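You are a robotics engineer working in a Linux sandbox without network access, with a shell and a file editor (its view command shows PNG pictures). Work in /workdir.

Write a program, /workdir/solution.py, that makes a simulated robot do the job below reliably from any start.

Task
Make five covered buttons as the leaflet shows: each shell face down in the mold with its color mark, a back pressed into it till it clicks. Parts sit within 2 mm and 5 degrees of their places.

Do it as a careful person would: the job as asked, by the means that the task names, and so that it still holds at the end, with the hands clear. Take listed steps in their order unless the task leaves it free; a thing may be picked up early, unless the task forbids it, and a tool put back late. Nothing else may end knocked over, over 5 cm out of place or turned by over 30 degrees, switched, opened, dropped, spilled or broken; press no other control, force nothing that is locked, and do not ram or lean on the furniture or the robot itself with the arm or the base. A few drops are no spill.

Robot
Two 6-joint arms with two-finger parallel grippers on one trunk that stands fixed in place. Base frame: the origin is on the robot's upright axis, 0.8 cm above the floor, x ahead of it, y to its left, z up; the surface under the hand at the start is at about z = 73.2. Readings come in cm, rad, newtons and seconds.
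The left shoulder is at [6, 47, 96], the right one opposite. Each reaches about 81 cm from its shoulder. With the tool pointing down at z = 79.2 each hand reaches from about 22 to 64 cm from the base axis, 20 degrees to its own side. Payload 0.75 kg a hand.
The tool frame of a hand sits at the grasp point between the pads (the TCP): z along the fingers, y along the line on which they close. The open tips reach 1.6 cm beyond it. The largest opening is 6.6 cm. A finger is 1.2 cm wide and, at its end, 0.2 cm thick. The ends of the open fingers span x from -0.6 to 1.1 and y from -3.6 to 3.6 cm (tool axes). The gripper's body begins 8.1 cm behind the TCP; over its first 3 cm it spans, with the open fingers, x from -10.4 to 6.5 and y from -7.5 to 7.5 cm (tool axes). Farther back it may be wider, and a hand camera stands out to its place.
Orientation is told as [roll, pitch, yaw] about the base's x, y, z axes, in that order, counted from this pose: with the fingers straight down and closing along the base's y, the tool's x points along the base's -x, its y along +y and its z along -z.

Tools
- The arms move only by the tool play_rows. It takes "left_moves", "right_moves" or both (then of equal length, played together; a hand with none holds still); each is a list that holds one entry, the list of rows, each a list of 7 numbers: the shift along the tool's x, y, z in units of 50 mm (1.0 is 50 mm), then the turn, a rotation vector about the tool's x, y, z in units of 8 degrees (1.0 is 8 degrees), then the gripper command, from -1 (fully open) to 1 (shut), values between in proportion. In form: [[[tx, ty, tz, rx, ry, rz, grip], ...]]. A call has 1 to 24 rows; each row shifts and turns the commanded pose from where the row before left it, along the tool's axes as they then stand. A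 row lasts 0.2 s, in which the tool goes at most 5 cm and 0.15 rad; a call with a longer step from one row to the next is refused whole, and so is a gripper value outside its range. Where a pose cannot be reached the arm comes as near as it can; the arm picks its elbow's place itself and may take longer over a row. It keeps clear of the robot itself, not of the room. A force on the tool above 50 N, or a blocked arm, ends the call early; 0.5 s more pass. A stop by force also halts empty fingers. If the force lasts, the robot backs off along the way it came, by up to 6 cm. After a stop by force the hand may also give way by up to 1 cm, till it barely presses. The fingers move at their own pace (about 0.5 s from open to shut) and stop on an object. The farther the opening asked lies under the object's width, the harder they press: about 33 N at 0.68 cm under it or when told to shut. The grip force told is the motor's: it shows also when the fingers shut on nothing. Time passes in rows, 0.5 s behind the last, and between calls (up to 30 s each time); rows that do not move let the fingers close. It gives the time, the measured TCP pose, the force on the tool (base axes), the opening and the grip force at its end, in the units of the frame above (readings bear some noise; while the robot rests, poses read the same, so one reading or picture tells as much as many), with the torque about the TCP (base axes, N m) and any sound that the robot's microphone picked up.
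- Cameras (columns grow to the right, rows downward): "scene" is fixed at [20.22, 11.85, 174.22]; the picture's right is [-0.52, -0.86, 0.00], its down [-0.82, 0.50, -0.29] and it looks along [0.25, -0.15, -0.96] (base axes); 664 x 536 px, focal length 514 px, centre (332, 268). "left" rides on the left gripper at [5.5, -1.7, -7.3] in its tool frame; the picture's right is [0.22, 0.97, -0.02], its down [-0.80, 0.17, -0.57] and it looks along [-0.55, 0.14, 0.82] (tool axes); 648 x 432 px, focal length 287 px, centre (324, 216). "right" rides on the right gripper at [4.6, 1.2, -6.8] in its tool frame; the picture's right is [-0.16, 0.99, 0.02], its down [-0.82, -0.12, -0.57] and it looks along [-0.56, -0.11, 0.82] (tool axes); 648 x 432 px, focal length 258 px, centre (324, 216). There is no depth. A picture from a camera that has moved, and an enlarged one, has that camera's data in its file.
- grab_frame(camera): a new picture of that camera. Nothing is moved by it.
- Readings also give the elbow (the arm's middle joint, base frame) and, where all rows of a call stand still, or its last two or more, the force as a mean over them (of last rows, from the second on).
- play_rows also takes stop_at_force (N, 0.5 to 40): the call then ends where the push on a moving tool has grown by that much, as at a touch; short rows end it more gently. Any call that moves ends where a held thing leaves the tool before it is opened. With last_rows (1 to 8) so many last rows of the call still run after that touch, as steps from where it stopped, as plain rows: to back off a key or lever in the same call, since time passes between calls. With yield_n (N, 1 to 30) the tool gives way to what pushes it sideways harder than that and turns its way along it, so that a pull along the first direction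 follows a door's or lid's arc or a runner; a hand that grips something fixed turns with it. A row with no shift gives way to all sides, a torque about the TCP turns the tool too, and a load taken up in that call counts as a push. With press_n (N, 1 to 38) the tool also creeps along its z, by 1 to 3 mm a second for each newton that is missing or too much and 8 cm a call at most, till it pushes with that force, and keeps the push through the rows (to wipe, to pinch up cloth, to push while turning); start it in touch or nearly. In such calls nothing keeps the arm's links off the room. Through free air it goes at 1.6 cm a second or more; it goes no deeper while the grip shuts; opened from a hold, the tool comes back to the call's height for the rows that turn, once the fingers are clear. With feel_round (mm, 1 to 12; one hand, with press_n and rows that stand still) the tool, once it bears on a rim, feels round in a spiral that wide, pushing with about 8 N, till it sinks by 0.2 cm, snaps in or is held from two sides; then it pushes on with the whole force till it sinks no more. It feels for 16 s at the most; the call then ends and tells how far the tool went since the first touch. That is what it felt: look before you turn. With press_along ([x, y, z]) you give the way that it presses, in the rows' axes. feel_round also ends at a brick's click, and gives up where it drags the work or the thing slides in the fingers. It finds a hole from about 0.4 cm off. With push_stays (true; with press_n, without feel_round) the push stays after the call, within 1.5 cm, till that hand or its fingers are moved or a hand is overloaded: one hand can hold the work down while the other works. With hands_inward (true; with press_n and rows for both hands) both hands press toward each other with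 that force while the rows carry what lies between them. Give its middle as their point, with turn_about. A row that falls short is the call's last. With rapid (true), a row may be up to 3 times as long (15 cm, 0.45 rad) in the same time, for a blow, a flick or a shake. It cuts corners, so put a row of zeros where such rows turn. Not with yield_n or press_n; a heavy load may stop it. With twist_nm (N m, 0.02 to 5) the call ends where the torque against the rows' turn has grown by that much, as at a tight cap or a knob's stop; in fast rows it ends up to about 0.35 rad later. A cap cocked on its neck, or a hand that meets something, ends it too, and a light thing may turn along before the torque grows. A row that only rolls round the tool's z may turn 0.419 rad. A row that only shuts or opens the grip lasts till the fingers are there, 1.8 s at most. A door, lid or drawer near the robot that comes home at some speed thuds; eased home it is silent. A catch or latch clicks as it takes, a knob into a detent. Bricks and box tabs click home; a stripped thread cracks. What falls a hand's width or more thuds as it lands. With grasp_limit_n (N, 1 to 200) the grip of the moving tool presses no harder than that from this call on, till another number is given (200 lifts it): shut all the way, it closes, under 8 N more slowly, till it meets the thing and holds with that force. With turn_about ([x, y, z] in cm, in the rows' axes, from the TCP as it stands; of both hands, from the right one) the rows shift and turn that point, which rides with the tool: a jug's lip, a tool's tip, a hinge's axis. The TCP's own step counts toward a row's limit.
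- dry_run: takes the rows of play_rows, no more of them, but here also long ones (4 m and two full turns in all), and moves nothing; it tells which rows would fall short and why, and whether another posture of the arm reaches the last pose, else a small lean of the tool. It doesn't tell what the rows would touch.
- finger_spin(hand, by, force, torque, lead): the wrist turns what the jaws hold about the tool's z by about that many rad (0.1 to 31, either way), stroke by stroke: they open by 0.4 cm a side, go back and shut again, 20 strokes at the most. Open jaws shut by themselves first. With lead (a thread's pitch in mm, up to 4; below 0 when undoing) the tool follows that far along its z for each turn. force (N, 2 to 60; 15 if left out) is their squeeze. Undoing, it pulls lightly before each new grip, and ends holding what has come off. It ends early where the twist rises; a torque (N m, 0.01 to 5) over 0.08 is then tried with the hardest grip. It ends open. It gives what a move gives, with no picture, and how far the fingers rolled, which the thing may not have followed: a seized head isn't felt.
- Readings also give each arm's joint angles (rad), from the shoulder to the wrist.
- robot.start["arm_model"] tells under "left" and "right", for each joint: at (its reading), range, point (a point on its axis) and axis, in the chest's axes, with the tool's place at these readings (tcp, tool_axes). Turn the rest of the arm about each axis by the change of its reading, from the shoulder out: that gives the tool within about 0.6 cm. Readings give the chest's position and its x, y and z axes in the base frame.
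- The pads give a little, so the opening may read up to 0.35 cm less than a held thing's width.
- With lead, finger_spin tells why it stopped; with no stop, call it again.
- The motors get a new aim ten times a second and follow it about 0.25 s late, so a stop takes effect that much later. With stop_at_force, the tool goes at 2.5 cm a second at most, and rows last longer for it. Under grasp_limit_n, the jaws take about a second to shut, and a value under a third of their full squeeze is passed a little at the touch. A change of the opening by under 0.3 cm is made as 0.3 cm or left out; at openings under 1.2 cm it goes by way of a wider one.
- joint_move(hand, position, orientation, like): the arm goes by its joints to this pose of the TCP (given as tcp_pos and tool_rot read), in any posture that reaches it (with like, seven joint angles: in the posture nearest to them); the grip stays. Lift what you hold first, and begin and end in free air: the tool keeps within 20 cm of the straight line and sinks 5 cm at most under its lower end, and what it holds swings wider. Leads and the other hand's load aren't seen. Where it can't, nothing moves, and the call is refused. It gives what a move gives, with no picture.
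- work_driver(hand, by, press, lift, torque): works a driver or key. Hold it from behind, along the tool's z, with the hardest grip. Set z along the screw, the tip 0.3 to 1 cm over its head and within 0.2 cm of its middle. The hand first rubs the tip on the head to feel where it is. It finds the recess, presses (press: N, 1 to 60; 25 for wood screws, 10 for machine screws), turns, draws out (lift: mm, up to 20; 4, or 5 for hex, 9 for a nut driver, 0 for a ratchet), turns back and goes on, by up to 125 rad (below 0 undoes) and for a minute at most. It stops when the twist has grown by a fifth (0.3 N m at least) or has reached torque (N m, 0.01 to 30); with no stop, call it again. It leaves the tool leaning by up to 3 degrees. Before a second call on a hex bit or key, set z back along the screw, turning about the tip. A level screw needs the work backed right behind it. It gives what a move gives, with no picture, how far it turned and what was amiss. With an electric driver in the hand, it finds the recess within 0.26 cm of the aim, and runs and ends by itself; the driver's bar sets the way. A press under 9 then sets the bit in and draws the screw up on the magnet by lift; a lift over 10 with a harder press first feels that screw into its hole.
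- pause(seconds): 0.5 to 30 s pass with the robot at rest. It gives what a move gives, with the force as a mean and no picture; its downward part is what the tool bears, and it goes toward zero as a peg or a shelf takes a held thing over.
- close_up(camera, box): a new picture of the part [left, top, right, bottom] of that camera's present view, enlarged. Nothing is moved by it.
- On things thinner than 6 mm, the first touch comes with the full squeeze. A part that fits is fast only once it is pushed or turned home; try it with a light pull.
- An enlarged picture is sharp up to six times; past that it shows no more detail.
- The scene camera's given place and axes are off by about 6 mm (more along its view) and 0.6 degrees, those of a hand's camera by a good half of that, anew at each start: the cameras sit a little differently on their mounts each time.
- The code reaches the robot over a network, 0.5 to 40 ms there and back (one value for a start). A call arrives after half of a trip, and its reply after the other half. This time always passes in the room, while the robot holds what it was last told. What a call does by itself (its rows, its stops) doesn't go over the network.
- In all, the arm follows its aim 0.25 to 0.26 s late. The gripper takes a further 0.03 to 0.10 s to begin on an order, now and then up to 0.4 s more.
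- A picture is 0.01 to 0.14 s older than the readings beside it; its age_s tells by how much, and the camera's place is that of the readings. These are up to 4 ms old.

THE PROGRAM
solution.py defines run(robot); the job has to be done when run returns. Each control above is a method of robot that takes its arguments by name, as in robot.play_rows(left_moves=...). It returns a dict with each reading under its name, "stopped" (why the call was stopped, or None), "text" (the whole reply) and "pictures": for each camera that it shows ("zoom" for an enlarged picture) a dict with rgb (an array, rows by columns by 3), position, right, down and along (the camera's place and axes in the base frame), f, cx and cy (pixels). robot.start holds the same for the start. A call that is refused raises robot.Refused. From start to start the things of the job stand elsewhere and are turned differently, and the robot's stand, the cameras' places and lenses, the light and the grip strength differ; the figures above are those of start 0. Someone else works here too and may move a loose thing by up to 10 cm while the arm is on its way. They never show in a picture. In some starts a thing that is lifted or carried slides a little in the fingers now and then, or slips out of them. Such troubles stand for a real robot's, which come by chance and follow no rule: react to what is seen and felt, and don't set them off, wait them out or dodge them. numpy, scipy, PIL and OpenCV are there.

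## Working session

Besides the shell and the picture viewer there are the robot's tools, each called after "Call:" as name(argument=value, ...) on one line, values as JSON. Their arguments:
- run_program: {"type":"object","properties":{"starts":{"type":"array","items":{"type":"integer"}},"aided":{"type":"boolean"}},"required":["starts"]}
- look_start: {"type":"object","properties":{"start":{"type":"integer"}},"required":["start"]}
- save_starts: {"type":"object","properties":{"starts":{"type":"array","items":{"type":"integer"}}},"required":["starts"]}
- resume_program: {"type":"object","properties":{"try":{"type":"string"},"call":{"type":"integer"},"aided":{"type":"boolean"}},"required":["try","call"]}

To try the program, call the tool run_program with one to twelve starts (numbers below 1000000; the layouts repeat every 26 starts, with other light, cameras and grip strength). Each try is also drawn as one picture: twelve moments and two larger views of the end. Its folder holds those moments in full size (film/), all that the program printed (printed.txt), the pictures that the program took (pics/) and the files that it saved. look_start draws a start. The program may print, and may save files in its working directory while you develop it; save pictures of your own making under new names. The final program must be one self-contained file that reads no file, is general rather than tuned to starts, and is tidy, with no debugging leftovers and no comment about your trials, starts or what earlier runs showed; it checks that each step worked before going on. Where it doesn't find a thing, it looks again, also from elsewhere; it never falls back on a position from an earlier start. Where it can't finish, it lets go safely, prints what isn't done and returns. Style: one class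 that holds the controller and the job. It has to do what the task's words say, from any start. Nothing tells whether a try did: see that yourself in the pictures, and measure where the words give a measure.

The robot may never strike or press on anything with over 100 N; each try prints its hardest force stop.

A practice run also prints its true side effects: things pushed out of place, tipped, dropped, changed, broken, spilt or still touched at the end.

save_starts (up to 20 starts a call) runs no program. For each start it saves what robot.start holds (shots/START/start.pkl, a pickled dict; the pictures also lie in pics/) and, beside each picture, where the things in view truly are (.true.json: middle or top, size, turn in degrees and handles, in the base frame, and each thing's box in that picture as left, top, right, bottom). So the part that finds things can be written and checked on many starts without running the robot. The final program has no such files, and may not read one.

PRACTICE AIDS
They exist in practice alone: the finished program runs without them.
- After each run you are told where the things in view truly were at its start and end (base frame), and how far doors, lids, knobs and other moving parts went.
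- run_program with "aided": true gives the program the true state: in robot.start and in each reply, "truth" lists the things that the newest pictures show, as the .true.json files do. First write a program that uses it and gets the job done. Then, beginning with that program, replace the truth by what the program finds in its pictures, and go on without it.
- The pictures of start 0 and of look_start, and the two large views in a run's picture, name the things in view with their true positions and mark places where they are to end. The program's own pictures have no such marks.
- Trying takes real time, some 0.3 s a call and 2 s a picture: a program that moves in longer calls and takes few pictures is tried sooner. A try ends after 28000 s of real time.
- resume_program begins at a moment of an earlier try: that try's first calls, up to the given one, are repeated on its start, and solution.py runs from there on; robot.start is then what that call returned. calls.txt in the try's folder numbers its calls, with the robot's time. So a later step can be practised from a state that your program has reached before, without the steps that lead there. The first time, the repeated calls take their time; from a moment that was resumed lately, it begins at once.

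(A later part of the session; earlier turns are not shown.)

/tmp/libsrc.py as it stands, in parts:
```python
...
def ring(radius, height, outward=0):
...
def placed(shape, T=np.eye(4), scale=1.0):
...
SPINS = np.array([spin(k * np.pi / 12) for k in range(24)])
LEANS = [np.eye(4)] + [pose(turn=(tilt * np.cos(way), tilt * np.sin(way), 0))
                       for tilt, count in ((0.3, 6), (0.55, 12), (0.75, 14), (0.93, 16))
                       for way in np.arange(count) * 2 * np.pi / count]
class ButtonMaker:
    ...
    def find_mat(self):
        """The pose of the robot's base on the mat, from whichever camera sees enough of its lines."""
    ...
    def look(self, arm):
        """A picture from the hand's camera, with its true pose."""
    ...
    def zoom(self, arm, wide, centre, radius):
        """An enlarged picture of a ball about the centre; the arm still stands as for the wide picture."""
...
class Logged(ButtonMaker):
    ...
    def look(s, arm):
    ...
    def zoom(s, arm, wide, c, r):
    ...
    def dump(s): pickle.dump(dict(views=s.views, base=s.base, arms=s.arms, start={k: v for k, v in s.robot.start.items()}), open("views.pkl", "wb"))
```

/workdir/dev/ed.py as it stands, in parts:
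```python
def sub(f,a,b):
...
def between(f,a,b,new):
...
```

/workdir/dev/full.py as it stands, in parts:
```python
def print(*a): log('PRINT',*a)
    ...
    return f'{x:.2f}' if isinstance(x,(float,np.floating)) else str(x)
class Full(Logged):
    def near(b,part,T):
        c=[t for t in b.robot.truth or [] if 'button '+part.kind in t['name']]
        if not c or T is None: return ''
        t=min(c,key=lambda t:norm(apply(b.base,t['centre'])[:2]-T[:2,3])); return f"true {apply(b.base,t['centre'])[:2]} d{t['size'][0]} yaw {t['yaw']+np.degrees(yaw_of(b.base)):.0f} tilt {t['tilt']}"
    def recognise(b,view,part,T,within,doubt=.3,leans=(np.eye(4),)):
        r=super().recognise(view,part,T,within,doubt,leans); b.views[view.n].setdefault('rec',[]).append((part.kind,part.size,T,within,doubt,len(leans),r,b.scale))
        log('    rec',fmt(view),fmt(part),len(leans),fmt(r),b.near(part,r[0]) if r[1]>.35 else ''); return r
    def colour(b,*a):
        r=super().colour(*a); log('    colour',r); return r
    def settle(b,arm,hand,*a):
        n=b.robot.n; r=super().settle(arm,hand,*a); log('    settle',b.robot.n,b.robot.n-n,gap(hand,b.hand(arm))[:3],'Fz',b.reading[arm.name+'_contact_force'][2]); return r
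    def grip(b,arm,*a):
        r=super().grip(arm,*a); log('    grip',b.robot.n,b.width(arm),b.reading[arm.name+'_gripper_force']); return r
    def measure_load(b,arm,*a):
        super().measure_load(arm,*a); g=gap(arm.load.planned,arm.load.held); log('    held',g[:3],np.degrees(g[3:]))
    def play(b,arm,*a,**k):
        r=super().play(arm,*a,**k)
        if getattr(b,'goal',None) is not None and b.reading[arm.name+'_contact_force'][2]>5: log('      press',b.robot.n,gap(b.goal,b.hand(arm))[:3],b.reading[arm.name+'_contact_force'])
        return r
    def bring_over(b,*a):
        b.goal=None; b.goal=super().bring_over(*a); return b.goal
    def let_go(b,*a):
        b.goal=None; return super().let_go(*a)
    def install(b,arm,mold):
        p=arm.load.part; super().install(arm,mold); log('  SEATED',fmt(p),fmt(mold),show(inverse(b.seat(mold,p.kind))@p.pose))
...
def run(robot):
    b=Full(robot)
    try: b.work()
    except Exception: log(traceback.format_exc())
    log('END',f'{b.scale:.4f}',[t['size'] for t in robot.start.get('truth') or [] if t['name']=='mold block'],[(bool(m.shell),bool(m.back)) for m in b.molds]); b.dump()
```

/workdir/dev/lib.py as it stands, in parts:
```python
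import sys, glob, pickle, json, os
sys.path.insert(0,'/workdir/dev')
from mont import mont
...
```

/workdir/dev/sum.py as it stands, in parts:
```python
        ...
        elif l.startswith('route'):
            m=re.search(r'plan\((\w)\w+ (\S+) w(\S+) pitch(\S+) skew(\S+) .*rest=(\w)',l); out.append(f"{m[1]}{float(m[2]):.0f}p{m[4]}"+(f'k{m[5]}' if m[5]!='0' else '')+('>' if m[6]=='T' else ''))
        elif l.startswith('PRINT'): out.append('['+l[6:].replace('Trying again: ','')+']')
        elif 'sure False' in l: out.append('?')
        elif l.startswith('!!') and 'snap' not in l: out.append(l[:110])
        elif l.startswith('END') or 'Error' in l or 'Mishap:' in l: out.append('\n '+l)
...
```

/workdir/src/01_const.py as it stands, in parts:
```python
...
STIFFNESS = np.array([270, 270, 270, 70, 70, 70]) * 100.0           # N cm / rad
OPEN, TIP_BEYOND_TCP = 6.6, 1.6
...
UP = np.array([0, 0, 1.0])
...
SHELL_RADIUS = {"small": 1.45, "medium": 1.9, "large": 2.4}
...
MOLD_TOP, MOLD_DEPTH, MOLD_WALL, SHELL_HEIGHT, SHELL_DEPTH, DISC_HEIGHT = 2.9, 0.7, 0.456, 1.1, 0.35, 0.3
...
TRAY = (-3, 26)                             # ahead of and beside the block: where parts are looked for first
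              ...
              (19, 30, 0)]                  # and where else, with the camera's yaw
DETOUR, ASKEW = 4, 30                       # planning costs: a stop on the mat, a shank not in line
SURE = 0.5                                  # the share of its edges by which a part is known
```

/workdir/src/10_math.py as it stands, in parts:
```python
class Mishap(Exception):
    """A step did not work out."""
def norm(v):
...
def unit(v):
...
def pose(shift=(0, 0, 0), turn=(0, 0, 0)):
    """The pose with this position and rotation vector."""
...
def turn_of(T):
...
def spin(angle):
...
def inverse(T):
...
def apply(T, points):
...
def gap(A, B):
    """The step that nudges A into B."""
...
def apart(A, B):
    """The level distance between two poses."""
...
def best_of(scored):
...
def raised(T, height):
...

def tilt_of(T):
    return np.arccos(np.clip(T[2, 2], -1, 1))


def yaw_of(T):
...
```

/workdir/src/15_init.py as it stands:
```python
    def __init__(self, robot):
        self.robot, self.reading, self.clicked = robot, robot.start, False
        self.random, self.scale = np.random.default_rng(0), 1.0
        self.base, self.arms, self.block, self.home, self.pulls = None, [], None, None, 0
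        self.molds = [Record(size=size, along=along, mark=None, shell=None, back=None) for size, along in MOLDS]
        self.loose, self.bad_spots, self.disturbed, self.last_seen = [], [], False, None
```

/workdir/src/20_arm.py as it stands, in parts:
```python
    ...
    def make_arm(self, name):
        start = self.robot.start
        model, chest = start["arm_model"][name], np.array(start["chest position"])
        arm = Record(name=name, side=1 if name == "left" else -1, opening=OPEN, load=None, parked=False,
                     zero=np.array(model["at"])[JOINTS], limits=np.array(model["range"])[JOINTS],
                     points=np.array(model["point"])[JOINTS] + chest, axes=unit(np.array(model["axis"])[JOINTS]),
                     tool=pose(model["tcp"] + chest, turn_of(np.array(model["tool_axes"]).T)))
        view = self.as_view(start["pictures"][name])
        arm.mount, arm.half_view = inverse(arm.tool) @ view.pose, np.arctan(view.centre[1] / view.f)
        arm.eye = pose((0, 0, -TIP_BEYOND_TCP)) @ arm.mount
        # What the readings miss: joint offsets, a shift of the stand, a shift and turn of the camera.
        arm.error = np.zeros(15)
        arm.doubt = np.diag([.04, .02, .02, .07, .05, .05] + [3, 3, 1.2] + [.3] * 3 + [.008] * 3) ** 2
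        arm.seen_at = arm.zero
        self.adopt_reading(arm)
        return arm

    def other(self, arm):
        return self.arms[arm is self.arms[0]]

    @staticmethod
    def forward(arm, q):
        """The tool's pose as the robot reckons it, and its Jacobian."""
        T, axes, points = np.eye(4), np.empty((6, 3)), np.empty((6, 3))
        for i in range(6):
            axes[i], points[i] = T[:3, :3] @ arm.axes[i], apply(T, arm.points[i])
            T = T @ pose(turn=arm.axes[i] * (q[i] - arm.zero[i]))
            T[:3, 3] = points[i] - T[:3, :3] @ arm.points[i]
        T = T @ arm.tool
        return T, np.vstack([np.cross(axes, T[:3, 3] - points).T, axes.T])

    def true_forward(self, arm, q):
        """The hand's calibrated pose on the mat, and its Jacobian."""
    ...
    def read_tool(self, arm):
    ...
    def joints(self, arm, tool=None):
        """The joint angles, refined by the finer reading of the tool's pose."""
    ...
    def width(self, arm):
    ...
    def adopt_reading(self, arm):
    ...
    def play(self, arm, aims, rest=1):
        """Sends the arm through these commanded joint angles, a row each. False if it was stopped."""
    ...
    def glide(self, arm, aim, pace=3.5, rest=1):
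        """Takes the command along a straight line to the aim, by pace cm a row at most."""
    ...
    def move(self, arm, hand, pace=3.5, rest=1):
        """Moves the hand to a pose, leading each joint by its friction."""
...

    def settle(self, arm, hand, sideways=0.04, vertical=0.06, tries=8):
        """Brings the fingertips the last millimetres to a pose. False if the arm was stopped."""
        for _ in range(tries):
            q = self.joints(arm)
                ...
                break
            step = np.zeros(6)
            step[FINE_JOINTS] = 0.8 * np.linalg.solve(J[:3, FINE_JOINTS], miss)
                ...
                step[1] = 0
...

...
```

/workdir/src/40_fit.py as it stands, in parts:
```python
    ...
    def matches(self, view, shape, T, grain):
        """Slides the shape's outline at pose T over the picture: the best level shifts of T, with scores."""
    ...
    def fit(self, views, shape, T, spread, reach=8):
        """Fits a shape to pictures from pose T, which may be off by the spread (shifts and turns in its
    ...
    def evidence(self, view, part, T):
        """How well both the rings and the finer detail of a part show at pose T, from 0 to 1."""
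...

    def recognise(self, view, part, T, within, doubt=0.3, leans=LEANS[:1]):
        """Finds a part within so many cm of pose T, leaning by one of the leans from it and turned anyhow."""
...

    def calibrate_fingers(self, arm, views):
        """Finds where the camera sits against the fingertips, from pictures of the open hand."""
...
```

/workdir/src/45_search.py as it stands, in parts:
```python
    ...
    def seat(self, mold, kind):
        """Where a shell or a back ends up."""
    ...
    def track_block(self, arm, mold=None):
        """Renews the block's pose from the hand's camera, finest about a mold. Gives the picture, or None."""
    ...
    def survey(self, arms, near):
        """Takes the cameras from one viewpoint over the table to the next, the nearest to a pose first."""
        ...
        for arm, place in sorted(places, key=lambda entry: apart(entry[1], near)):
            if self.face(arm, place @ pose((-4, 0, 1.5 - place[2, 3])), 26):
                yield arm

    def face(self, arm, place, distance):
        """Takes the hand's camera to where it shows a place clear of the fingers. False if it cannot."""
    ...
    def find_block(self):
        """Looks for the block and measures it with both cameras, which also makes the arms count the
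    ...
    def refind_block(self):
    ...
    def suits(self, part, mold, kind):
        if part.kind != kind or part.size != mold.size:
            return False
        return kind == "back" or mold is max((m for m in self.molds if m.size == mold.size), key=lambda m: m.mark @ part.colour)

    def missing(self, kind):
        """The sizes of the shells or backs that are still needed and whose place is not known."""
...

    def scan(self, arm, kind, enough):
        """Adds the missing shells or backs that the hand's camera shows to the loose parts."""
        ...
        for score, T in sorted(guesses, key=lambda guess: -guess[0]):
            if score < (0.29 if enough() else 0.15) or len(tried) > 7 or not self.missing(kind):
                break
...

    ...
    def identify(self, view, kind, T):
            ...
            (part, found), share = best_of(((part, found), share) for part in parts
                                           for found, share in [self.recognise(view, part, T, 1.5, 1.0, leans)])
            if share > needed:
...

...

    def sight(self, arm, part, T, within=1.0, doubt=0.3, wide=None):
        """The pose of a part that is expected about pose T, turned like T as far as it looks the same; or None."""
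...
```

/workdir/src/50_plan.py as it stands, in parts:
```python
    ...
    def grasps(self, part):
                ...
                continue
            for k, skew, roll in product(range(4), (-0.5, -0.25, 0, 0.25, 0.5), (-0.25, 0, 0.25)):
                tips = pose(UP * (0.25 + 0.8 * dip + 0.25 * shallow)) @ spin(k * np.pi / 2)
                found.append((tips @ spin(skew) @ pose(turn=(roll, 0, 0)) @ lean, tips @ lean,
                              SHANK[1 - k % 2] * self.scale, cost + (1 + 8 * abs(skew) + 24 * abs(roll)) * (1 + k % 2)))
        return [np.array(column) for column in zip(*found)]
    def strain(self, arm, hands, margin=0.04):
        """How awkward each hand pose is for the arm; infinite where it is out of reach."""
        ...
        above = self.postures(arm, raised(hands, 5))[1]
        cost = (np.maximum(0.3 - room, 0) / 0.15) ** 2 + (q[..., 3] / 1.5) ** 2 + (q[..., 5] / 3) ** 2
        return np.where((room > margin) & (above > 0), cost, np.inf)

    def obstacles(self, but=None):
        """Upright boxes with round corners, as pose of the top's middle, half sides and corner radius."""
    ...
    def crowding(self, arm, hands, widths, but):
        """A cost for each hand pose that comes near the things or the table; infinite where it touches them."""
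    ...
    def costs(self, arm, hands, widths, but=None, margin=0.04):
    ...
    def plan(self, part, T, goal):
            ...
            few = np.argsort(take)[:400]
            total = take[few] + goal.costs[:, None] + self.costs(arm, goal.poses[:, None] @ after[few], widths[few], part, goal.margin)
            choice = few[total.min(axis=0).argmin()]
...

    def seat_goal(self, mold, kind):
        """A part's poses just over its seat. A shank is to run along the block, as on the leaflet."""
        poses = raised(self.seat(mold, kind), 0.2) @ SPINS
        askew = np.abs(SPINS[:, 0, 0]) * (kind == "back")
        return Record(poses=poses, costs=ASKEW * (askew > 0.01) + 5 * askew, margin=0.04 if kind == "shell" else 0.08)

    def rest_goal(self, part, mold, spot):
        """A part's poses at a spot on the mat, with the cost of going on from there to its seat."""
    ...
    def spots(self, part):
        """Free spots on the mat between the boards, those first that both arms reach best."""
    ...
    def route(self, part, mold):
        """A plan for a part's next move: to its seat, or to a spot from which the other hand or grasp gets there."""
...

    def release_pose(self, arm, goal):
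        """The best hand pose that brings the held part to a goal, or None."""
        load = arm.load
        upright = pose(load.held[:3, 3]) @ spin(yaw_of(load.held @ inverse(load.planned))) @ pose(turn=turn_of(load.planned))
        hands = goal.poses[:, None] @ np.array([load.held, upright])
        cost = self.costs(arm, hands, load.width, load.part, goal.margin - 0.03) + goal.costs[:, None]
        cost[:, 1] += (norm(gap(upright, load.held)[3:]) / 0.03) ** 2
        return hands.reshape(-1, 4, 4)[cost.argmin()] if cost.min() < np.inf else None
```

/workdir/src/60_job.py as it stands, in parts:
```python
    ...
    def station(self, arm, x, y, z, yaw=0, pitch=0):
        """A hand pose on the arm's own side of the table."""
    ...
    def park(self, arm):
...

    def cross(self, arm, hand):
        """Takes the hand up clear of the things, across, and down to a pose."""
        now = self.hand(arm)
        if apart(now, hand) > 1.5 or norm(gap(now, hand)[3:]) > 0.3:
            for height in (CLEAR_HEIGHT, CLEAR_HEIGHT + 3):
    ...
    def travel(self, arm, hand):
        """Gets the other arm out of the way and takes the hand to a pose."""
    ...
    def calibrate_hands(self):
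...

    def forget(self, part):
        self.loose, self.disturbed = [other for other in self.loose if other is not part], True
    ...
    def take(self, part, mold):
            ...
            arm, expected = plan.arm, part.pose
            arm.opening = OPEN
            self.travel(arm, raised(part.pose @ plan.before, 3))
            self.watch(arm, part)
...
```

View /tmp/m.png

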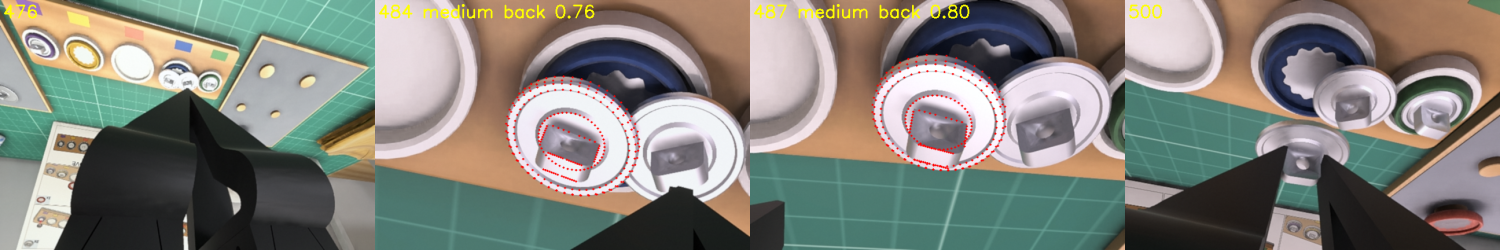

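```bash
cd /workdir/dev && cat > /tmp/e.py <<'E'
import sys; sys.path.insert(0,'/workdir/dev')
from ed import *
sub('src/01_const.py','''DETOUR, ASKEW = 4, 30                       # planning costs: a stop on the mat, a shank not in line''','''DETOUR, END_GRIP, ASKEW = 4, 25, 40         # planning costs: a stop on the mat, a shank held by its ends, or not in line''')
sub('src/01_const.py','''DOWN =''','''TRUNK_FRONT = 18                            # a wrist stays ahead of this
DOWN =''')
sub('src/10_math.py','def tilt_of','''def drawn_back(hand, length):
    """The hand drawn up between the planes of its fingers."""
    return pose(length * unit(UP - hand[2, 1] * hand[:3, 1])) @ hand


def tilt_of''')
sub('src/20_arm.py','''                self.adopt_reading(arm)
                return False
        return True
''','''                self.adopt_reading(arm)
                return False
            if "out of reach" in self.reading["text"]:
                self.renew_command(arm)
                return False
        return True

    def renew_command(self, arm):
        """Commands a known pose, a little above the hand, after rows have fallen short."""
        try:
            tool = raised(self.read_tool(arm), 1)
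            self.reading = self.robot.joint_move(hand=arm.name, position=tool[:3, 3].tolist(),
                                                 orientation=list(self.reading[arm.name + "_tool_rot"]),
                                                 like=list(self.reading[arm.name + "_joint angles"]))
            arm.sent, arm.aim = tool, self.joints(arm, tool)
        except self.robot.Refused:
            self.adopt_reading(arm)
''')
between('src/20_arm.py','    def settle','            step = np.zeros(6)','''    def settle(self, arm, hand, sideways, vertical, tries=10):
        """Brings the fingertips the last millimetres to a pose, asking less with each try. False if it fails."""
        for count in range(tries + 1):
            q = self.joints(arm)
            now, J = self.true_forward(arm, q)
            miss = hand[:3, 3] - now[:3, 3]
            near = max(norm(miss[:2]) / sideways, abs(miss[2]) / vertical) < 1 + count / 8
            if near or count == tries:
                return near
''')
sub('src/20_arm.py','''                return False
        return True

    def grip''','''                return False

    def grip''')
between('src/40_fit.py','    def recognise','    def calibrate_fingers','''    def recognise(self, view, part, T, within, doubt, leans, turns):
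        """Finds a part within so many cm of pose T, leaning from it by one of the leans and turned by one of the turns."""
        toward = view.pose[:3, 3] - T[:3, 3]
        facing = [T] + [T @ lean for lean in leans[1:] if (T @ lean)[:3, 2] @ unit(toward) > 0.4]
        guesses = [match for start in facing
                   for match in [m for m in self.matches(view, part.rings, start, 0.05) if apart(m[0], T) < within][:3]]
        guesses = [guess for guess, score in sorted(guesses, key=lambda match: -match[1])[:6] if score > 0.3]
        spread = [doubt] * 3 + [0.12 if len(leans) > 1 else 0.03] * 2 + [turns[1] if len(turns) > 1 else 0.02]
        reach, fits = 1 + 0.06 * view.f / norm(toward), []
        for guess in guesses + [T]:
            found, _ = best_of(self.fit([view], part.shape, guess @ spin(turn), spread, reach) for turn in np.resize(turns, max(3, len(turns))))
            fits.append((found, self.evidence(view, part, found)))
            if fits[-1][1] > SURE + 0.15:
                break
        return best_of(fits)

''')
sub('src/45_search.py','1.5, 1.0, leans)]','1.5, 1.0, leans, part.turns)]')
between('src/45_search.py','    def sight',None,'''    def sight(self, arm, wide, part, within, leans=LEANS, turns=None):
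        """The true pose of a part that is expected at its pose, turned like that as far as it looks the same; or None."""
        T, turns = part.pose, turns or part.turns
        view = self.zoom(arm, wide, T[:3, 3], part.radius + 0.4 + within / 2)
        found, share = self.recognise(view, part, T, within, within / 3, leans[:1], turns)
        if share < SURE + 0.15:
            leaning = self.recognise(view, part, T, within, within / 3, leans, turns)
            found, share = leaning if leaning[1] > share + 0.05 else (found, share)
        expected = norm(gap(found, T)[:3]) < 0.3 and found[:3, 2] @ T[:3, 2] > 0.997
        if share < SURE - 0.12 * expected:
            return None
        turn = yaw_of(inverse(found) @ T)
        return found @ spin(turn if part.kind == "shell" else np.pi * round(turn / np.pi))
''')
sub('src/45_search.py','def scan(self, arm, kind, enough):','def scan(self, arm, kind):')
sub('src/45_search.py','score < (0.29 if enough() else 0.15)','score < 0.15')
sub('src/45_search.py','''            if self.face(arm, place @ pose((-4''','''            arm.opening = OPEN
            if self.face(arm, place @ pose((-4''')
sub('src/50_plan.py','''                tips = pose(UP * (0.25 + 0.8 * dip + 0.25 * shallow)) @ spin(k * np.pi / 2)
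''','''                tips = spin(k * np.pi / 2) @ pose((0.3 * np.sin(pitch), 0, 0.25 + 0.8 * dip + 0.25 * shallow))
''')
sub('src/50_plan.py','cost + (1 + 8 * abs(skew) + 24 * abs(roll)) * (1 + k % 2)))','cost + 1 + 12 * abs(skew) + 30 * abs(roll) + END_GRIP * (k % 2)))')
sub('src/50_plan.py','''            for k, skew, roll in product(range(4), (-0.5, -0.25, 0, 0.25, 0.5), (-0.25, 0, 0.25)):''','''            for k, skew, roll in [(1, 0, 0), (3, 0, 0), *product((0, 2), (-0.5, -0.25, 0, 0.25, 0.5), (-0.25, 0, 0.25))]:''')
between('src/50_plan.py','        cost = (np.maximum(0.3 - room','    def obstacles','''        trunk = apply(inverse(self.base), hands[..., :3, 3] - 21.6 * hands[..., :3, 2])[..., 0] - TRUNK_FRONT
        cost = (np.maximum(0.3 - room, 0) / 0.15) ** 2 + (np.maximum(5 - trunk, 0) / 3) ** 2 + (q[..., 3] / 1.5) ** 2 + (q[..., 5] / 3) ** 2
        return np.where((room > margin) & (above > margin - 0.04) & (trunk > 30 * margin - 1), cost, np.inf)

''')
sub('src/50_plan.py','self.costs(arm, goal.poses[:, None] @ after[few]','self.costs(arm, raised(goal.poses, 0.2)[:, None] @ after[few]')
between('src/50_plan.py','    def seat_goal','    def rest_goal','''    def seat_goal(self, mold, kind):
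        """A part's poses in its seat. A shank is to run along the block, as on the leaflet, unless that keeps failing."""
        askew = np.abs(SPINS[:, 0, 0]) * (kind == "back")
        return Record(poses=self.seat(mold, kind) @ SPINS, costs=ASKEW * (askew > 0.01) * (self.mishaps < 5) + 5 * askew,
                      margin=0.04 if kind == "shell" else 0.08)

''')
between('src/50_plan.py','    def release_pose',None,'''    def release_pose(self, arm, goal):
        """The best hand pose that brings the held part to a goal."""
        load = arm.load
        upright = pose(load.held[:3, 3]) @ spin(yaw_of(load.held @ inverse(load.planned))) @ pose(turn=turn_of(load.planned))
        grasps = np.array([spin(turn) @ held for held in (load.held, upright) for turn in (0, -0.035, 0.035)])
        hands = goal.poses[:, None] @ grasps
        cost = self.costs(arm, raised(hands, 0.45), load.width, load.part, goal.margin - 0.03) + goal.costs[:, None]
        cost += [2 * norm(gap(grasp, load.held)[3:] / 0.035) ** 2 for grasp in grasps]
        if not cost.min() < load.worst:
            raise Mishap(f"a {load.part.size} {load.part.kind} cannot be put down as it is held")
        return hands.reshape(-1, 4, 4)[cost.argmin()]

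    def lookout(self, arm, hand, part):
        """A pose above this hand pose from which the camera has the whole part in view."""
        back = unit((hand @ arm.eye)[:3, 1] * (-1, -1, 0))
        above = raised(hand, 3.2 + 3 * abs(hand[2, 1]))
        for _ in range(14):
            _, down, along = apply(inverse(above @ arm.eye), part.pose[:3, 3] + (part.radius + 0.8) * back)
            if np.arctan2(-down, along) < arm.half_view or self.strain(arm, pose(back / 2) @ above, 0) == np.inf:
                break
            above = pose(back / 2) @ above
        while self.crowding(arm, raised(above, -1.2)[None], np.array([OPEN]), part)[0] == np.inf:
            above = raised(above, 0.5)
        return above
''')
between('src/60_job.py','    def forget',None,'''    def unlist(self, part):
        self.loose = [other for other in self.loose if other is not part]

    def lost(self, part, how):
        self.unlist(part)
        self.disturbed, self.last_seen = True, part.pose
        return Mishap(f"a {part.size} {part.kind} {how}")

    def watch(self, arm, hand, part):
        """Renews the pose of a part from above a hand pose."""
        arm.opening = OPEN
        self.travel(arm, self.lookout(arm, hand, part))
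        found = self.sight(arm, self.look(arm), part, 1.5)
        if found is None and self.face(arm, pose(part.pose[:3, 3]) @ spin(self.random.uniform(-1, 1)), 18):
            found = self.sight(arm, self.look(arm), part, 3)
        if found is None:
            raise self.lost(part, "is not where it was")
        part.pose = found if tilt_of(found) > 0.06 else pose(found[:3, 3]) @ spin(yaw_of(found))

    def take(self, part, mold):
        """Picks up a part that is meant for a mold. Gives the plan by which it is held."""
        plan = self.route(part, mold)
        for _ in range(4):
            arm, expected = plan.arm, part.pose
            self.watch(arm, part.pose @ plan.before, part)
            change, hand = gap(expected, part.pose), part.pose @ plan.before
            if norm(change[:3]) < 1 and norm(change[3:]) < 0.25 and self.strain(arm, hand, 0.02) < np.inf:
                break
            plan = self.route(part, mold)
        else:
            raise Mishap(f"a {part.size} {part.kind} does not show clearly")
        arm.opening = min(plan.width + 1.2, OPEN)
        self.cross(arm, drawn_back(hand, 1.3), 3.5)
        self.look(arm)
        if self.settle(arm, drawn_back(hand, 1.0), 0.12, 0.25) and self.settle(arm, hand, 0.1, 0.08):
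            offset = apply(inverse(hand), self.hand(arm)[:3, 3]) * (1, 0, 1)
            self.grip(arm, 0, 3)
            if abs(self.width(arm) + 0.1 - plan.width) < 0.22:
                arm.load = Record(part=part, planned=plan.after, held=plan.after @ pose(offset), width=plan.width,
                                  worst=np.inf if plan.rest else plan.cost + ASKEW / 2)
                return plan
        self.let_go(arm, max(plan.width, self.width(arm) - 0.5))
        raise Mishap(f"the fingers missed a {part.size} {part.kind}")

    def check_load(self, arm):
        part = arm.load.part
        part.pose = self.hand(arm) @ inverse(arm.load.held)
        if self.width(arm) < 0.2:
            arm.load, arm.opening = None, OPEN
            raise self.lost(part, "slipped out of the fingers")

    def measure_load(self, arm, wide):
        """Renews how the part sits in the fingers, between which it may have slid or swung."""
        self.check_load(arm)
        load = arm.load
        swings = [pose(turn=angle * load.held[:3, 1]) for angle in (0, -0.2, 0.2, -0.4, 0.4, -0.6, 0.6, -0.8, 0.8)]
        found = self.sight(arm, wide, load.part, 0.9, swings, [0] if load.part.kind == "back" else None)
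        if found is not None:
            load.held = inverse(found) @ self.hand(arm)

    def let_go(self, arm, width):
        self.grip(arm, width + 1.2)
        arm.load, hand = None, self.hand(arm)
        self.move(arm, drawn_back(hand, 1.6 + 3 * abs(hand[2, 1])), rest=0)
        arm.opening = OPEN

    def set_down(self, arm, goal):
        """Puts the held part on the mat."""
        part = arm.load.part
        self.travel(arm, raised(self.release_pose(arm, goal), 2.5))
        self.measure_load(arm, self.look(arm))
        hand = self.release_pose(arm, goal)
        self.travel(arm, raised(hand, 0.6))
        self.settle(arm, raised(hand, 0.08), 0.5, 0.08, 4)
        self.check_load(arm)
        self.let_go(arm, arm.load.width)
        self.watch(arm, hand, part)
        if tilt_of(part.pose) > 0.15:
            self.bad_spots.append(part.pose)

    def unload(self, arm, mold):
        """Puts down a part that is still held after a mishap."""
        self.measure_load(arm, self.look(arm))
        arm.load.worst = np.inf
        for spot in self.spots(arm.load.part):
            goal = self.rest_goal(arm.load.part, mold, spot)
            try:
                self.release_pose(arm, goal)
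            except Mishap:
                continue
            return self.set_down(arm, goal)
        self.drop_off(arm)

    def drop_off(self, arm):
        """Lowers the held part onto the mat however it sits in the fingers."""
        part = arm.load.part
        hand = self.spots(part)[0] @ pose(turn=turn_of(self.station(arm, 0, 0, 0, -60, 10)))
        sits = hand @ inverse(arm.load.held)
        hand = raised(hand, -min(placed(shape, sits)[:, 0, 2].min() for shape in (part.shape, ring(0.7 * part.radius, -part.foot))))
        self.travel(arm, raised(hand, 0.8 - min(hand[2, 3], 0)))
        self.settle(arm, raised(hand, 0.1), 0.5, 0.1, 3)
        self.check_load(arm)
        self.let_go(arm, self.width(arm))
        raise self.lost(part, "had to be put down askew")

    def bring_over(self, arm, mold):
        """Carries the held part to just over its seat. Gives the hand pose at which it is seated."""
        part = arm.load.part
        for _ in range(4):
            expected = self.release_pose(arm, self.seat_goal(mold, part.kind))
            part.pose = self.seat(mold, part.kind)
            self.travel(arm, self.lookout(arm, expected, part))
            self.check_load(arm)
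            view = self.track_block(arm, mold)
            if view is None:
                self.refind_block()
                continue
            self.measure_load(arm, view)
            hand = self.release_pose(arm, self.seat_goal(mold, part.kind))
            if apart(hand, expected) < 1.2 and norm(gap(hand, expected)[3:]) < 0.3:
                self.move(arm, raised(hand, 1.2))
                self.look(arm)
                return hand
        raise Mishap("the mold does not show clearly")

    def seat_shell(self, arm, mold):
        """Lowers the held shell into the mold, as far as the fingers can follow. Gives the hand's pose."""
        hand = self.bring_over(arm, mold)
        lowest = hand[2, 3] - 0.5 * abs(hand[2, 0])
        self.settle(arm, raised(hand, 0.8), 0.08, 0.2)
        self.settle(arm, raised(hand, max(0.12, MOLD_TOP * self.scale + 0.08 - lowest)), 0.2, 0.08, 4)
        self.check_load(arm)
        return hand

    def press_back(self, arm, mold):
        """Presses the held back into the mold's shell until it clicks. Gives the hand's pose."""
        hand = self.bring_over(arm, mold)
        self.clicked = False
        for _ in range(3):
            self.settle(arm, raised(hand, 0.6), 0.05, 0.15)
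            self.settle(arm, raised(hand, 0.25), 0.1, 0.08, 2)
            self.check_load(arm)
            eased = arm.aim
            push = -self.true_forward(arm, self.joints(arm))[1][2] / STIFFNESS
            self.play(arm, [eased + 3 * push, eased + 5 * push])
            miss = gap(hand, self.hand(arm))
            if self.clicked or miss[2] < (0.45 if norm(miss[:2]) < 0.12 else 0.22):
                for force in range(8, 66, 4):
                    heard = self.clicked
                    if not self.play(arm, [eased + force * push]) or heard or self.reading[arm.name + "_contact_force"][2] > 37:
                        break
            self.glide(arm, eased, 1.0)
            if self.clicked:
                return hand
        raise Mishap("the back does not click")

    def install(self, arm, mold):
        """Puts the held part in its seat, lets go, and checks that it sits there."""
        part = arm.load.part
        if part.kind == "shell":
            hand = self.seat_shell(arm, mold)
        else:
            hand, mold.back = self.press_back(arm, mold), part
            self.unlist(part)
        part.pose = self.hand(arm) @ inverse(arm.load.held)
        self.let_go(arm, arm.load.width)
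        self.watch(arm, hand, part)
        if not self.is_seated(part, mold):
            self.track_block(arm)
        if self.is_seated(part, mold):
            setattr(mold, part.kind, part)
            self.unlist(part)

    def is_seated(self, part, mold):
        miss = gap(self.seat(mold, part.kind), part.pose)
        return norm(miss[:2]) < 0.25 and abs(miss[2]) < 0.25 and tilt_of(part.pose) < 0.07

    # ------------------------------------------------------------------ the job

    def fetchable(self, mold, kind):
        """The loose part for a mold. Those of its kind whose place is not known are looked for first."""
        def suitable():
            return [part for part in self.loose if self.suits(part, mold, kind)]

        if self.last_seen is not None or not suitable():
            tray = self.home @ pose((TRAY[0], TRAY[1] * (1 if kind == "shell" else -1), 0))
            for count, arm in enumerate(self.survey(self.arms, tray if self.last_seen is None else self.last_seen)):
                self.scan(arm, kind)
                if not self.missing(kind) or suitable() and count >= (2 if self.last_seen is None else 7):
                    break
            self.last_seen = None
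        if not suitable():
            raise Mishap(f"a {mold.size} {kind} is not to be found")
        return min(suitable(), key=lambda part: apart(part.pose, self.block))

    def complete(self, mold, kind):
        """Brings the shell or the back into a mold, by as many moves as it takes."""
        part, self.mishaps = None, 0
        for _ in range(16):
            try:
                for arm in self.arms:
                    if arm.load:
                        self.unload(arm, mold)
                if not any(other is part for other in self.loose):
                    part = self.fetchable(mold, kind)
                plan = self.take(part, mold)
                if plan.rest:
                    self.set_down(plan.arm, plan.rest)
                else:
                    self.install(plan.arm, mold)
            except Mishap as mishap:
                self.mishaps += 1
                print("Trying again:", mishap)
            if getattr(mold, kind):
                return
        raise Mishap(f"a {mold.size} {kind} does not get to its seat")

    def work(self):
        self.base = self.find_mat()
        self.arms = [self.make_arm("left"), self.make_arm("right")]
        self.calibrate_hands()
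        self.find_block()
        for size, kind in product(SHELL_RADIUS, ("shell", "back")):
            for mold in self.molds:
                if mold.size == size:
                    self.complete(mold, kind)
        for arm in self.arms:
            self.park(arm)
''')
sub('src/60_job.py','def cross(self, arm, hand):\n        """Takes the hand up clear of the things, across, and down to a pose."""','def cross(self, arm, hand, near=1.5):\n        """Takes the hand to a pose; unless that is near, up clear of the things, across and down."""')
sub('src/60_job.py','apart(now, hand) > 1.5 or','apart(now, hand) > near or')
sub('src/15_init.py','self.loose, self.bad','self.mishaps = 0\n        self.loose, self.bad')
sub('dev/full.py','''def recognise(b,view,part,T,within,doubt=.3,leans=(np.eye(4),)):
        r=super().recognise(view,part,T,within,doubt,leans)''','''def recognise(b,view,part,T,within,doubt,leans,turns):
        r=super().recognise(view,part,T,within,doubt,leans,turns)''')
sub('dev/full.py','''        n=b.robot.n; r=super().settle(arm,hand,*a);''','''        n=b.robot.n; b.st=[(b.joints(arm),arm.aim,gap(hand,b.hand(arm))[:3],b.true_forward(arm,b.joints(arm))[1][:3])]; b.steps.append((n,a,b.st)); r=super().settle(arm,hand,*a); b.st=None;''')
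sub('dev/full.py','''        r=super().play(arm,*a,**k)
''','''        r=super().play(arm,*a,**k)
        if b.st: b.st.append((b.joints(arm),arm.aim))
''')
sub('dev/full.py','class Full(Logged):\n','class Full(Logged):\n    st=None; steps=[]\n')
sub('dev/full.py','b.dump()',"b.dump(); pickle.dump(b.steps,open('steps.pkl','wb'))")
sub('dev/sum.py',"+('>' if","+('E' if 1<float(m[3])<1.6 else '')+('>' if")
sub('dev/sum.py',"l[6:].replace('Trying again: ','')+","l[6:].replace('Trying again: ','')[:50]+")
sub('dev/sum.py',"out.append(l[:110])","out.append(l[:85])")
E
python3 /tmp/e.py; sh build.sh dev/full.py; cd ..; grep -l "" runs/00*/printed.txt | head -0; for d in runs/00*; do echo $d $(ls $d); done | head -3
```

```text
runs/003_start3 calls.txt film film.png pics printed.txt solution.py
runs/004_start3 calls.txt film film.png log.pkl pics printed.txt solution.py
runs/005_start3 P.pkl calls.txt film film.png log.pkl log.txt pics printed.txt solution.py
```

Call:
run_program(starts=[59,68,3,8,29,0], aided=true)

```text
start 59: the program ran to its end; ended at 785 s after 616 calls; force stops 0; side effects: none; picture: runs/022_start59/film.png
truly, at the start (base frame, cm): mold block middle [54.1, 0.1, 74.6], turned -88.0 degrees; button shell middle [58.8, 28.7, 75.2], turned -88.0 degrees; button shell middle [50.7, 20.0, 75.2], turned -88.0 degrees; button shell middle [67.1, 24.0, 75.2], turned -88.0 degrees; button shell middle [50.4, 28.3, 75.2], turned -88.0 degrees; button shell middle [59.2, 20.4, 75.2], turned -88.0 degrees; small button back middle [55.9, -33.4, 74.8], turned -138.0 degrees; medium button back middle [74.9, -29.1, 73.8], turned -34.0 degrees; large button back middle [49.7, -36.0, 74.8], turned 167.0 degrees; medium button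 back middle [48.7, -27.3, 74.6], turned 101.0 degrees; small button back middle [46.7, -19.7, 73.8], turned -159.0 degrees; backs board middle [60.8, -26.2, 73.7], turned -88.0 degrees
truly, at the end (base frame, cm): mold block middle [54.0, -0.2, 74.6], turned -88.0 degrees; button shell middle [54.3, 10.3, 75.8], turned -108.0 degrees; button shell middle [54.4, 5.7, 75.8], turned -123.0 degrees; button shell middle [54.6, -0.1, 75.8], turned -104.0 degrees; button shell middle [54.9, -6.0, 75.8], turned 154.0 degrees; button shell middle [55.1, -10.6, 75.8], turned -148.0 degrees; small button back middle [55.1, -10.6, 76.6], turned -88.0 degrees; medium button back middle [54.4, 5.7, 76.6], turned 92.0 degrees; large button back middle [54.6, -0.1, 76.6], turned -87.0 degrees; medium button back middle [54.9, -6.0, 76.6], turned 92.0 degrees; small button back middle [54.3, 10.3, 76.6], turned -87.0 degrees; shell board middle [58.5, 26.8, 73.9], turned -88.0 degrees; folded yellow t-shirt middle [55.7, 55.7, 76.3], turned -86.0 degrees; backs board middle [60.9, -26.1, 73.7], turned -87.0 degrees; folded yellow t-shirt middle [56.7, 56.2, 74.2], turned -89.0 degrees

start 68: the program ran to its end; ended at 554 s after 513 calls; force stops 0; side effects: none; picture: runs/022_start68/film.png
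truly, at the start (base frame, cm): mold block middle [52.8, -0.6, 76.4], turned -93.0 degrees; button shell middle [60.2, 27.2, 77.1], turned -93.0 degrees; button shell middle [51.4, 19.9, 77.1], turned -93.0 degrees; button shell middle [67.9, 22.1, 77.1], turned -93.0 degrees; button shell middle [51.8, 27.7, 77.1], turned -93.0 degrees; button shell middle [59.8, 19.5, 77.1], turned -93.0 degrees; small button back middle [43.1, -24.0, 75.5], turned 172.0 degrees; medium button back middle [53.6, -37.6, 76.1], turned -79.0 degrees; large button back middle [65.2, -25.1, 76.5], turned -108.0 degrees; medium button back middle [49.2, -21.2, 76.5], turned -83.0 degrees; small button back middle [62.6, -35.9, 76.5], turned -57.0 degrees; backs board middle [56.8, -27.4, 75.3], turned -93.0 degrees; shell board middle [59.7, 25.5, 75.7], turned -93.0 degrees
truly, at the end (base frame, cm): mold block middle [52.8, -0.6, 76.4], turned -93.0 degrees; button shell middle [54.2, 11.0, 77.7], turned -109.0 degrees; button shell middle [53.9, 5.8, 77.7], turned -91.0 degrees; button shell middle [53.6, -0.7, 77.7], turned -124.0 degrees; button shell middle [53.2, -7.2, 77.7], turned 141.0 degrees; button shell middle [52.9, -12.4, 77.7], turned -167.0 degrees; small button back middle [54.2, 11.0, 78.6], turned -93.0 degrees; medium button back middle [53.2, -7.2, 78.6], turned 86.0 degrees; large button back middle [53.6, -0.7, 78.6], turned -94.0 degrees; medium button back middle [53.9, 5.8, 78.6], turned -92.0 degrees; small button back middle [52.9, -12.4, 78.6], turned 87.0 degrees; backs board middle [56.8, -27.4, 75.3], turned -93.0 degrees; shell board middle [59.7, 25.5, 75.7], turned -93.0 degrees; folded yellow t-shirt middle [59.8, 54.6, 78.0], turned -92.0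 degrees; folded yellow t-shirt middle [60.9, 54.9, 75.8], turned -95.0 degrees

start 3: the program ran to its end; ended at 518 s after 451 calls; force stops 0; side effects: none; picture: runs/022_start3/film.png
truly, at the start (base frame, cm): mold block middle [44.3, 3.9, 74.6], turned -82.0 degrees; button shell middle [46.4, 32.6, 75.3], turned -82.0 degrees; button shell middle [39.7, 24.2, 75.3], turned -82.0 degrees; button shell middle [54.3, 29.1, 75.3], turned -82.0 degrees; button shell middle [38.7, 31.6, 75.3], turned -82.0 degrees; button shell middle [47.4, 25.2, 75.3], turned -82.0 degrees; small button back middle [66.2, -17.0, 74.7], turned -67.0 degrees; medium button back middle [49.9, -30.1, 74.7], turned 116.0 degrees; large button back middle [62.2, -25.6, 74.7], turned -38.0 degrees; medium button back middle [41.9, -31.8, 74.5], turned 123.0 degrees; small button back middle [55.9, -28.7, 74.7], turned 131.0 degrees; backs board middle [53.9, -21.8, 73.6], turned -89.0 degrees; shell board middle [46.3, 30.9, 73.9], turned -82.0 degrees
truly, at the end (base frame, cm): mold block middle [44.3, 3.9, 74.6], turned -82.0 degrees; button shell middle [43.6, 15.2, 75.9], turned -100.0 degrees; button shell middle [44.3, 10.1, 75.9], turned -96.0 degrees; button shell middle [45.0, 3.9, 75.9], turned -116.0 degrees; button shell middle [45.9, -2.2, 75.9], turned 169.0 degrees; button shell middle [46.5, -7.2, 75.9], turned 153.0 degrees; small button back middle [43.6, 15.2, 76.7], turned -82.0 degrees; medium button back middle [44.3, 10.1, 76.7], turned -83.0 degrees; large button back middle [45.0, 3.9, 76.7], turned 98.0 degrees; medium button back middle [45.9, -2.2, 76.7], turned -83.0 degrees; small button back middle [46.5, -7.2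, 76.7], turned -83.0 degrees; shell board middle [46.3, 30.9, 73.9], turned -82.0 degrees; folded yellow t-shirt middle [41.0, 59.5, 76.2], turned -81.0 degrees; folded yellow t-shirt middle [41.9, 60.0, 74.1], turned -84.0 degrees; backs board middle [53.5, -21.8, 73.6], turned -88.0 degrees

start 8: the program ran to its end; ended at 456 s after 430 calls; force stops 0; side effects: none; picture: runs/022_start8/film.png
truly, at the start (base frame, cm): mold block middle [47.8, -7.4, 76.4], turned -104.0 degrees; button shell middle [60.3, 18.8, 77.1], turned -104.0 degrees; button shell middle [49.7, 12.8, 77.1], turned -104.0 degrees; button shell middle [67.4, 11.9, 77.1], turned -104.0 degrees; button shell middle [51.7, 20.9, 77.1], turned -104.0 degrees; button shell middle [58.3, 10.7, 77.1], turned -104.0 degrees; small button back middle [31.4, -39.1, 75.5], turned 30.0 degrees; medium button back middle [38.1, -32.8, 76.5], turned 159.0 degrees; large button back middle [56.7, -35.2, 76.5], turned -125.0 degrees; medium button back middle [37.8, -43.9, 75.5], turned -107.0 degrees; small button back middle [48.5, -42.3, 76.5], turned 160.0 degrees; backs board middle [48.3, -35.3, 75.4], turned -110.0 degrees; shell board middle [59.5, 17.1, 75.7], turned -104.0 degrees
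truly, at the end (base frame, cm): mold block middle [47.8, -7.4, 76.4], turned -104.0 degrees; button shell middle [51.2, 3.5, 77.7], turned -116.0 degrees; button shell middle [50.1, -1.4, 77.7], turned -103.0 degrees; button shell middle [48.5, -7.6, 77.7], turned -131.0 degrees; button shell middle [47.0, -13.6, 77.7], turned -58.0 degrees; button shell middle [45.8, -18.6, 77.7], turned -165.0 degrees; small button back middle [45.8, -18.6, 78.5], turned 76.0 degrees; medium button back middle [50.1, -1.4, 78.5], turned 76.0 degrees; large button back middle [48.5, -7.6, 78.5], turned -107.0 degrees; medium button back middle [47.0, -13.6, 78.5], turned -104.0 degrees; small button back middle [51.2, 3.5, 78.5], turned 77.0 degrees; backs board middle [48.3, -35.3, 75.4], turned -110.0 degrees; shell board middle [59.5, 17.0, 75.7], turned -104.0 degrees; folded yellow t-shirt middle [65.0, 45.6, 78.0], turned -103.0 degrees

start 29: the program ran to its end; ended at 705 s after 626 calls; force stops 0; side effects: none; picture: runs/022_start29/film.png
truly, at the start (base frame, cm): mold block middle [44.3, 3.9, 74.6], turned -82.0 degrees; button shell middle [46.4, 32.6, 75.3], turned -82.0 degrees; button shell middle [39.7, 24.2, 75.3], turned -82.0 degrees; button shell middle [54.3, 29.1, 75.3], turned -82.0 degrees; button shell middle [38.7, 31.6, 75.3], turned -82.0 degrees; button shell middle [47.4, 25.2, 75.3], turned -82.0 degrees; small button back middle [66.2, -17.0, 74.7], turned -67.0 degrees; medium button back middle [49.9, -30.1, 74.7], turned 116.0 degrees; large button back middle [62.2, -25.6, 74.7], turned -38.0 degrees; medium button back middle [41.9, -31.8, 74.5], turned 123.0 degrees; small button back middle [55.9, -28.7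, 74.7], turned 131.0 degrees; shell board middle [46.3, 30.9, 73.9], turned -82.0 degrees; backs board middle [53.9, -21.8, 73.6], turned -89.0 degrees; button leaflet middle [77.0, 11.2, 85.9], turned -82.0 degrees
truly, at the end (base frame, cm): mold block middle [44.2, 3.7, 74.6], turned -83.0 degrees; button shell middle [43.6, 15.0, 75.9], turned -103.0 degrees; button shell middle [44.3, 10.0, 75.9], turned -98.0 degrees; button shell middle [45.0, 3.8, 75.9], turned 147.0 degrees; button shell middle [45.8, -2.5, 75.9], turned -178.0 degrees; button shell middle [46.4, -7.4, 75.9], turned 150.0 degrees; small button back middle [43.6, 15.0, 76.7], turned -83.0 degrees; medium button back middle [44.3, 10.0, 76.7], turned -84.0 degrees; large button back middle [45.0, 3.8, 76.7], turned 96.0 degrees; medium button back middle [45.8, -2.5, 76.7], turned -83.0 degrees; small button back middle [46.4, -7.4, 76.7], turned -83.0 degrees; shell board middle [46.3, 30.9, 73.9], turned -82.0 degrees; folded yellow t-shirt middle [41.0, 59.5, 76.2], turned -81.0 degrees; backs board middle [53.9, -21.8, 73.6], turned -89.0 degrees

start 0: the program ran to its end; ended at 586 s after 545 calls; force stops 0; side effects: none; picture: runs/022_start0/film.png
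truly, at the start (base frame, cm): mold block middle [45.6, 4.1, 74.6], turned -76.0 degrees; button shell middle [44.6, 33.1, 75.3], turned -76.0 degrees; button shell middle [38.3, 22.8, 75.3], turned -76.0 degrees; button shell middle [53.7, 30.1, 75.3], turned -76.0 degrees; button shell middle [36.3, 31.1, 75.3], turned -76.0 degrees; button shell middle [46.6, 24.8, 75.3], turned -76.0 degrees; small button back middle [65.1, -27.9, 74.8], turned -143.0 degrees; medium button back middle [62.0, -24.3, 74.8], turned -79.0 degrees; large button back middle [44.4, -16.2, 74.8], turned 115.0 degrees; medium button back middle [45.7, -28.7, 74.4], turned -116.0 degrees; small button back middle [54.5, -30.2, 74.8], turned -58.0 degrees; shell board middle [44.6, 31.1, 74.0], turned -76.0 degrees; backs board middle [57.3, -20.3, 73.7], turned -76.0 degrees
truly, at the end (base frame, cm): mold block middle [45.6, 4.1, 74.6], turned -76.0 degrees; button shell middle [43.7, 15.1, 75.9], turned -95.0 degrees; button shell middle [44.8, 10.3, 75.9], turned -86.0 degrees; button shell middle [46.3, 4.2, 75.9], turned -104.0 degrees; button shell middle [47.8, -1.7, 75.9], turned -3.0 degrees; button shell middle [49.1, -6.5, 75.9], turned -57.0 degrees; small button back middle [49.1, -6.5, 76.8], turned -77.0 degrees; medium button back middle [44.8, 10.3, 76.8], turned -77.0 degrees; large button back middle [46.3, 4.2, 76.8], turned -77.0 degrees; medium button back middle [47.8, -1.7, 76.8], turned 104.0 degrees; small button back middle [43.7, 15.1, 76.8], turned 104.0 degrees; shell board middle [44.6, 31.1, 74.0], turned -76.0 degrees; folded yellow t-shirt middle [36.3, 59.0, 76.3], turned -75.0 degrees; folded yellow t-shirt middle [37.1, 59.6, 74.2], turned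 -78.0 degrees; backs board middle [57.4, -20.3, 73.7], turned -76.0 degrees
```

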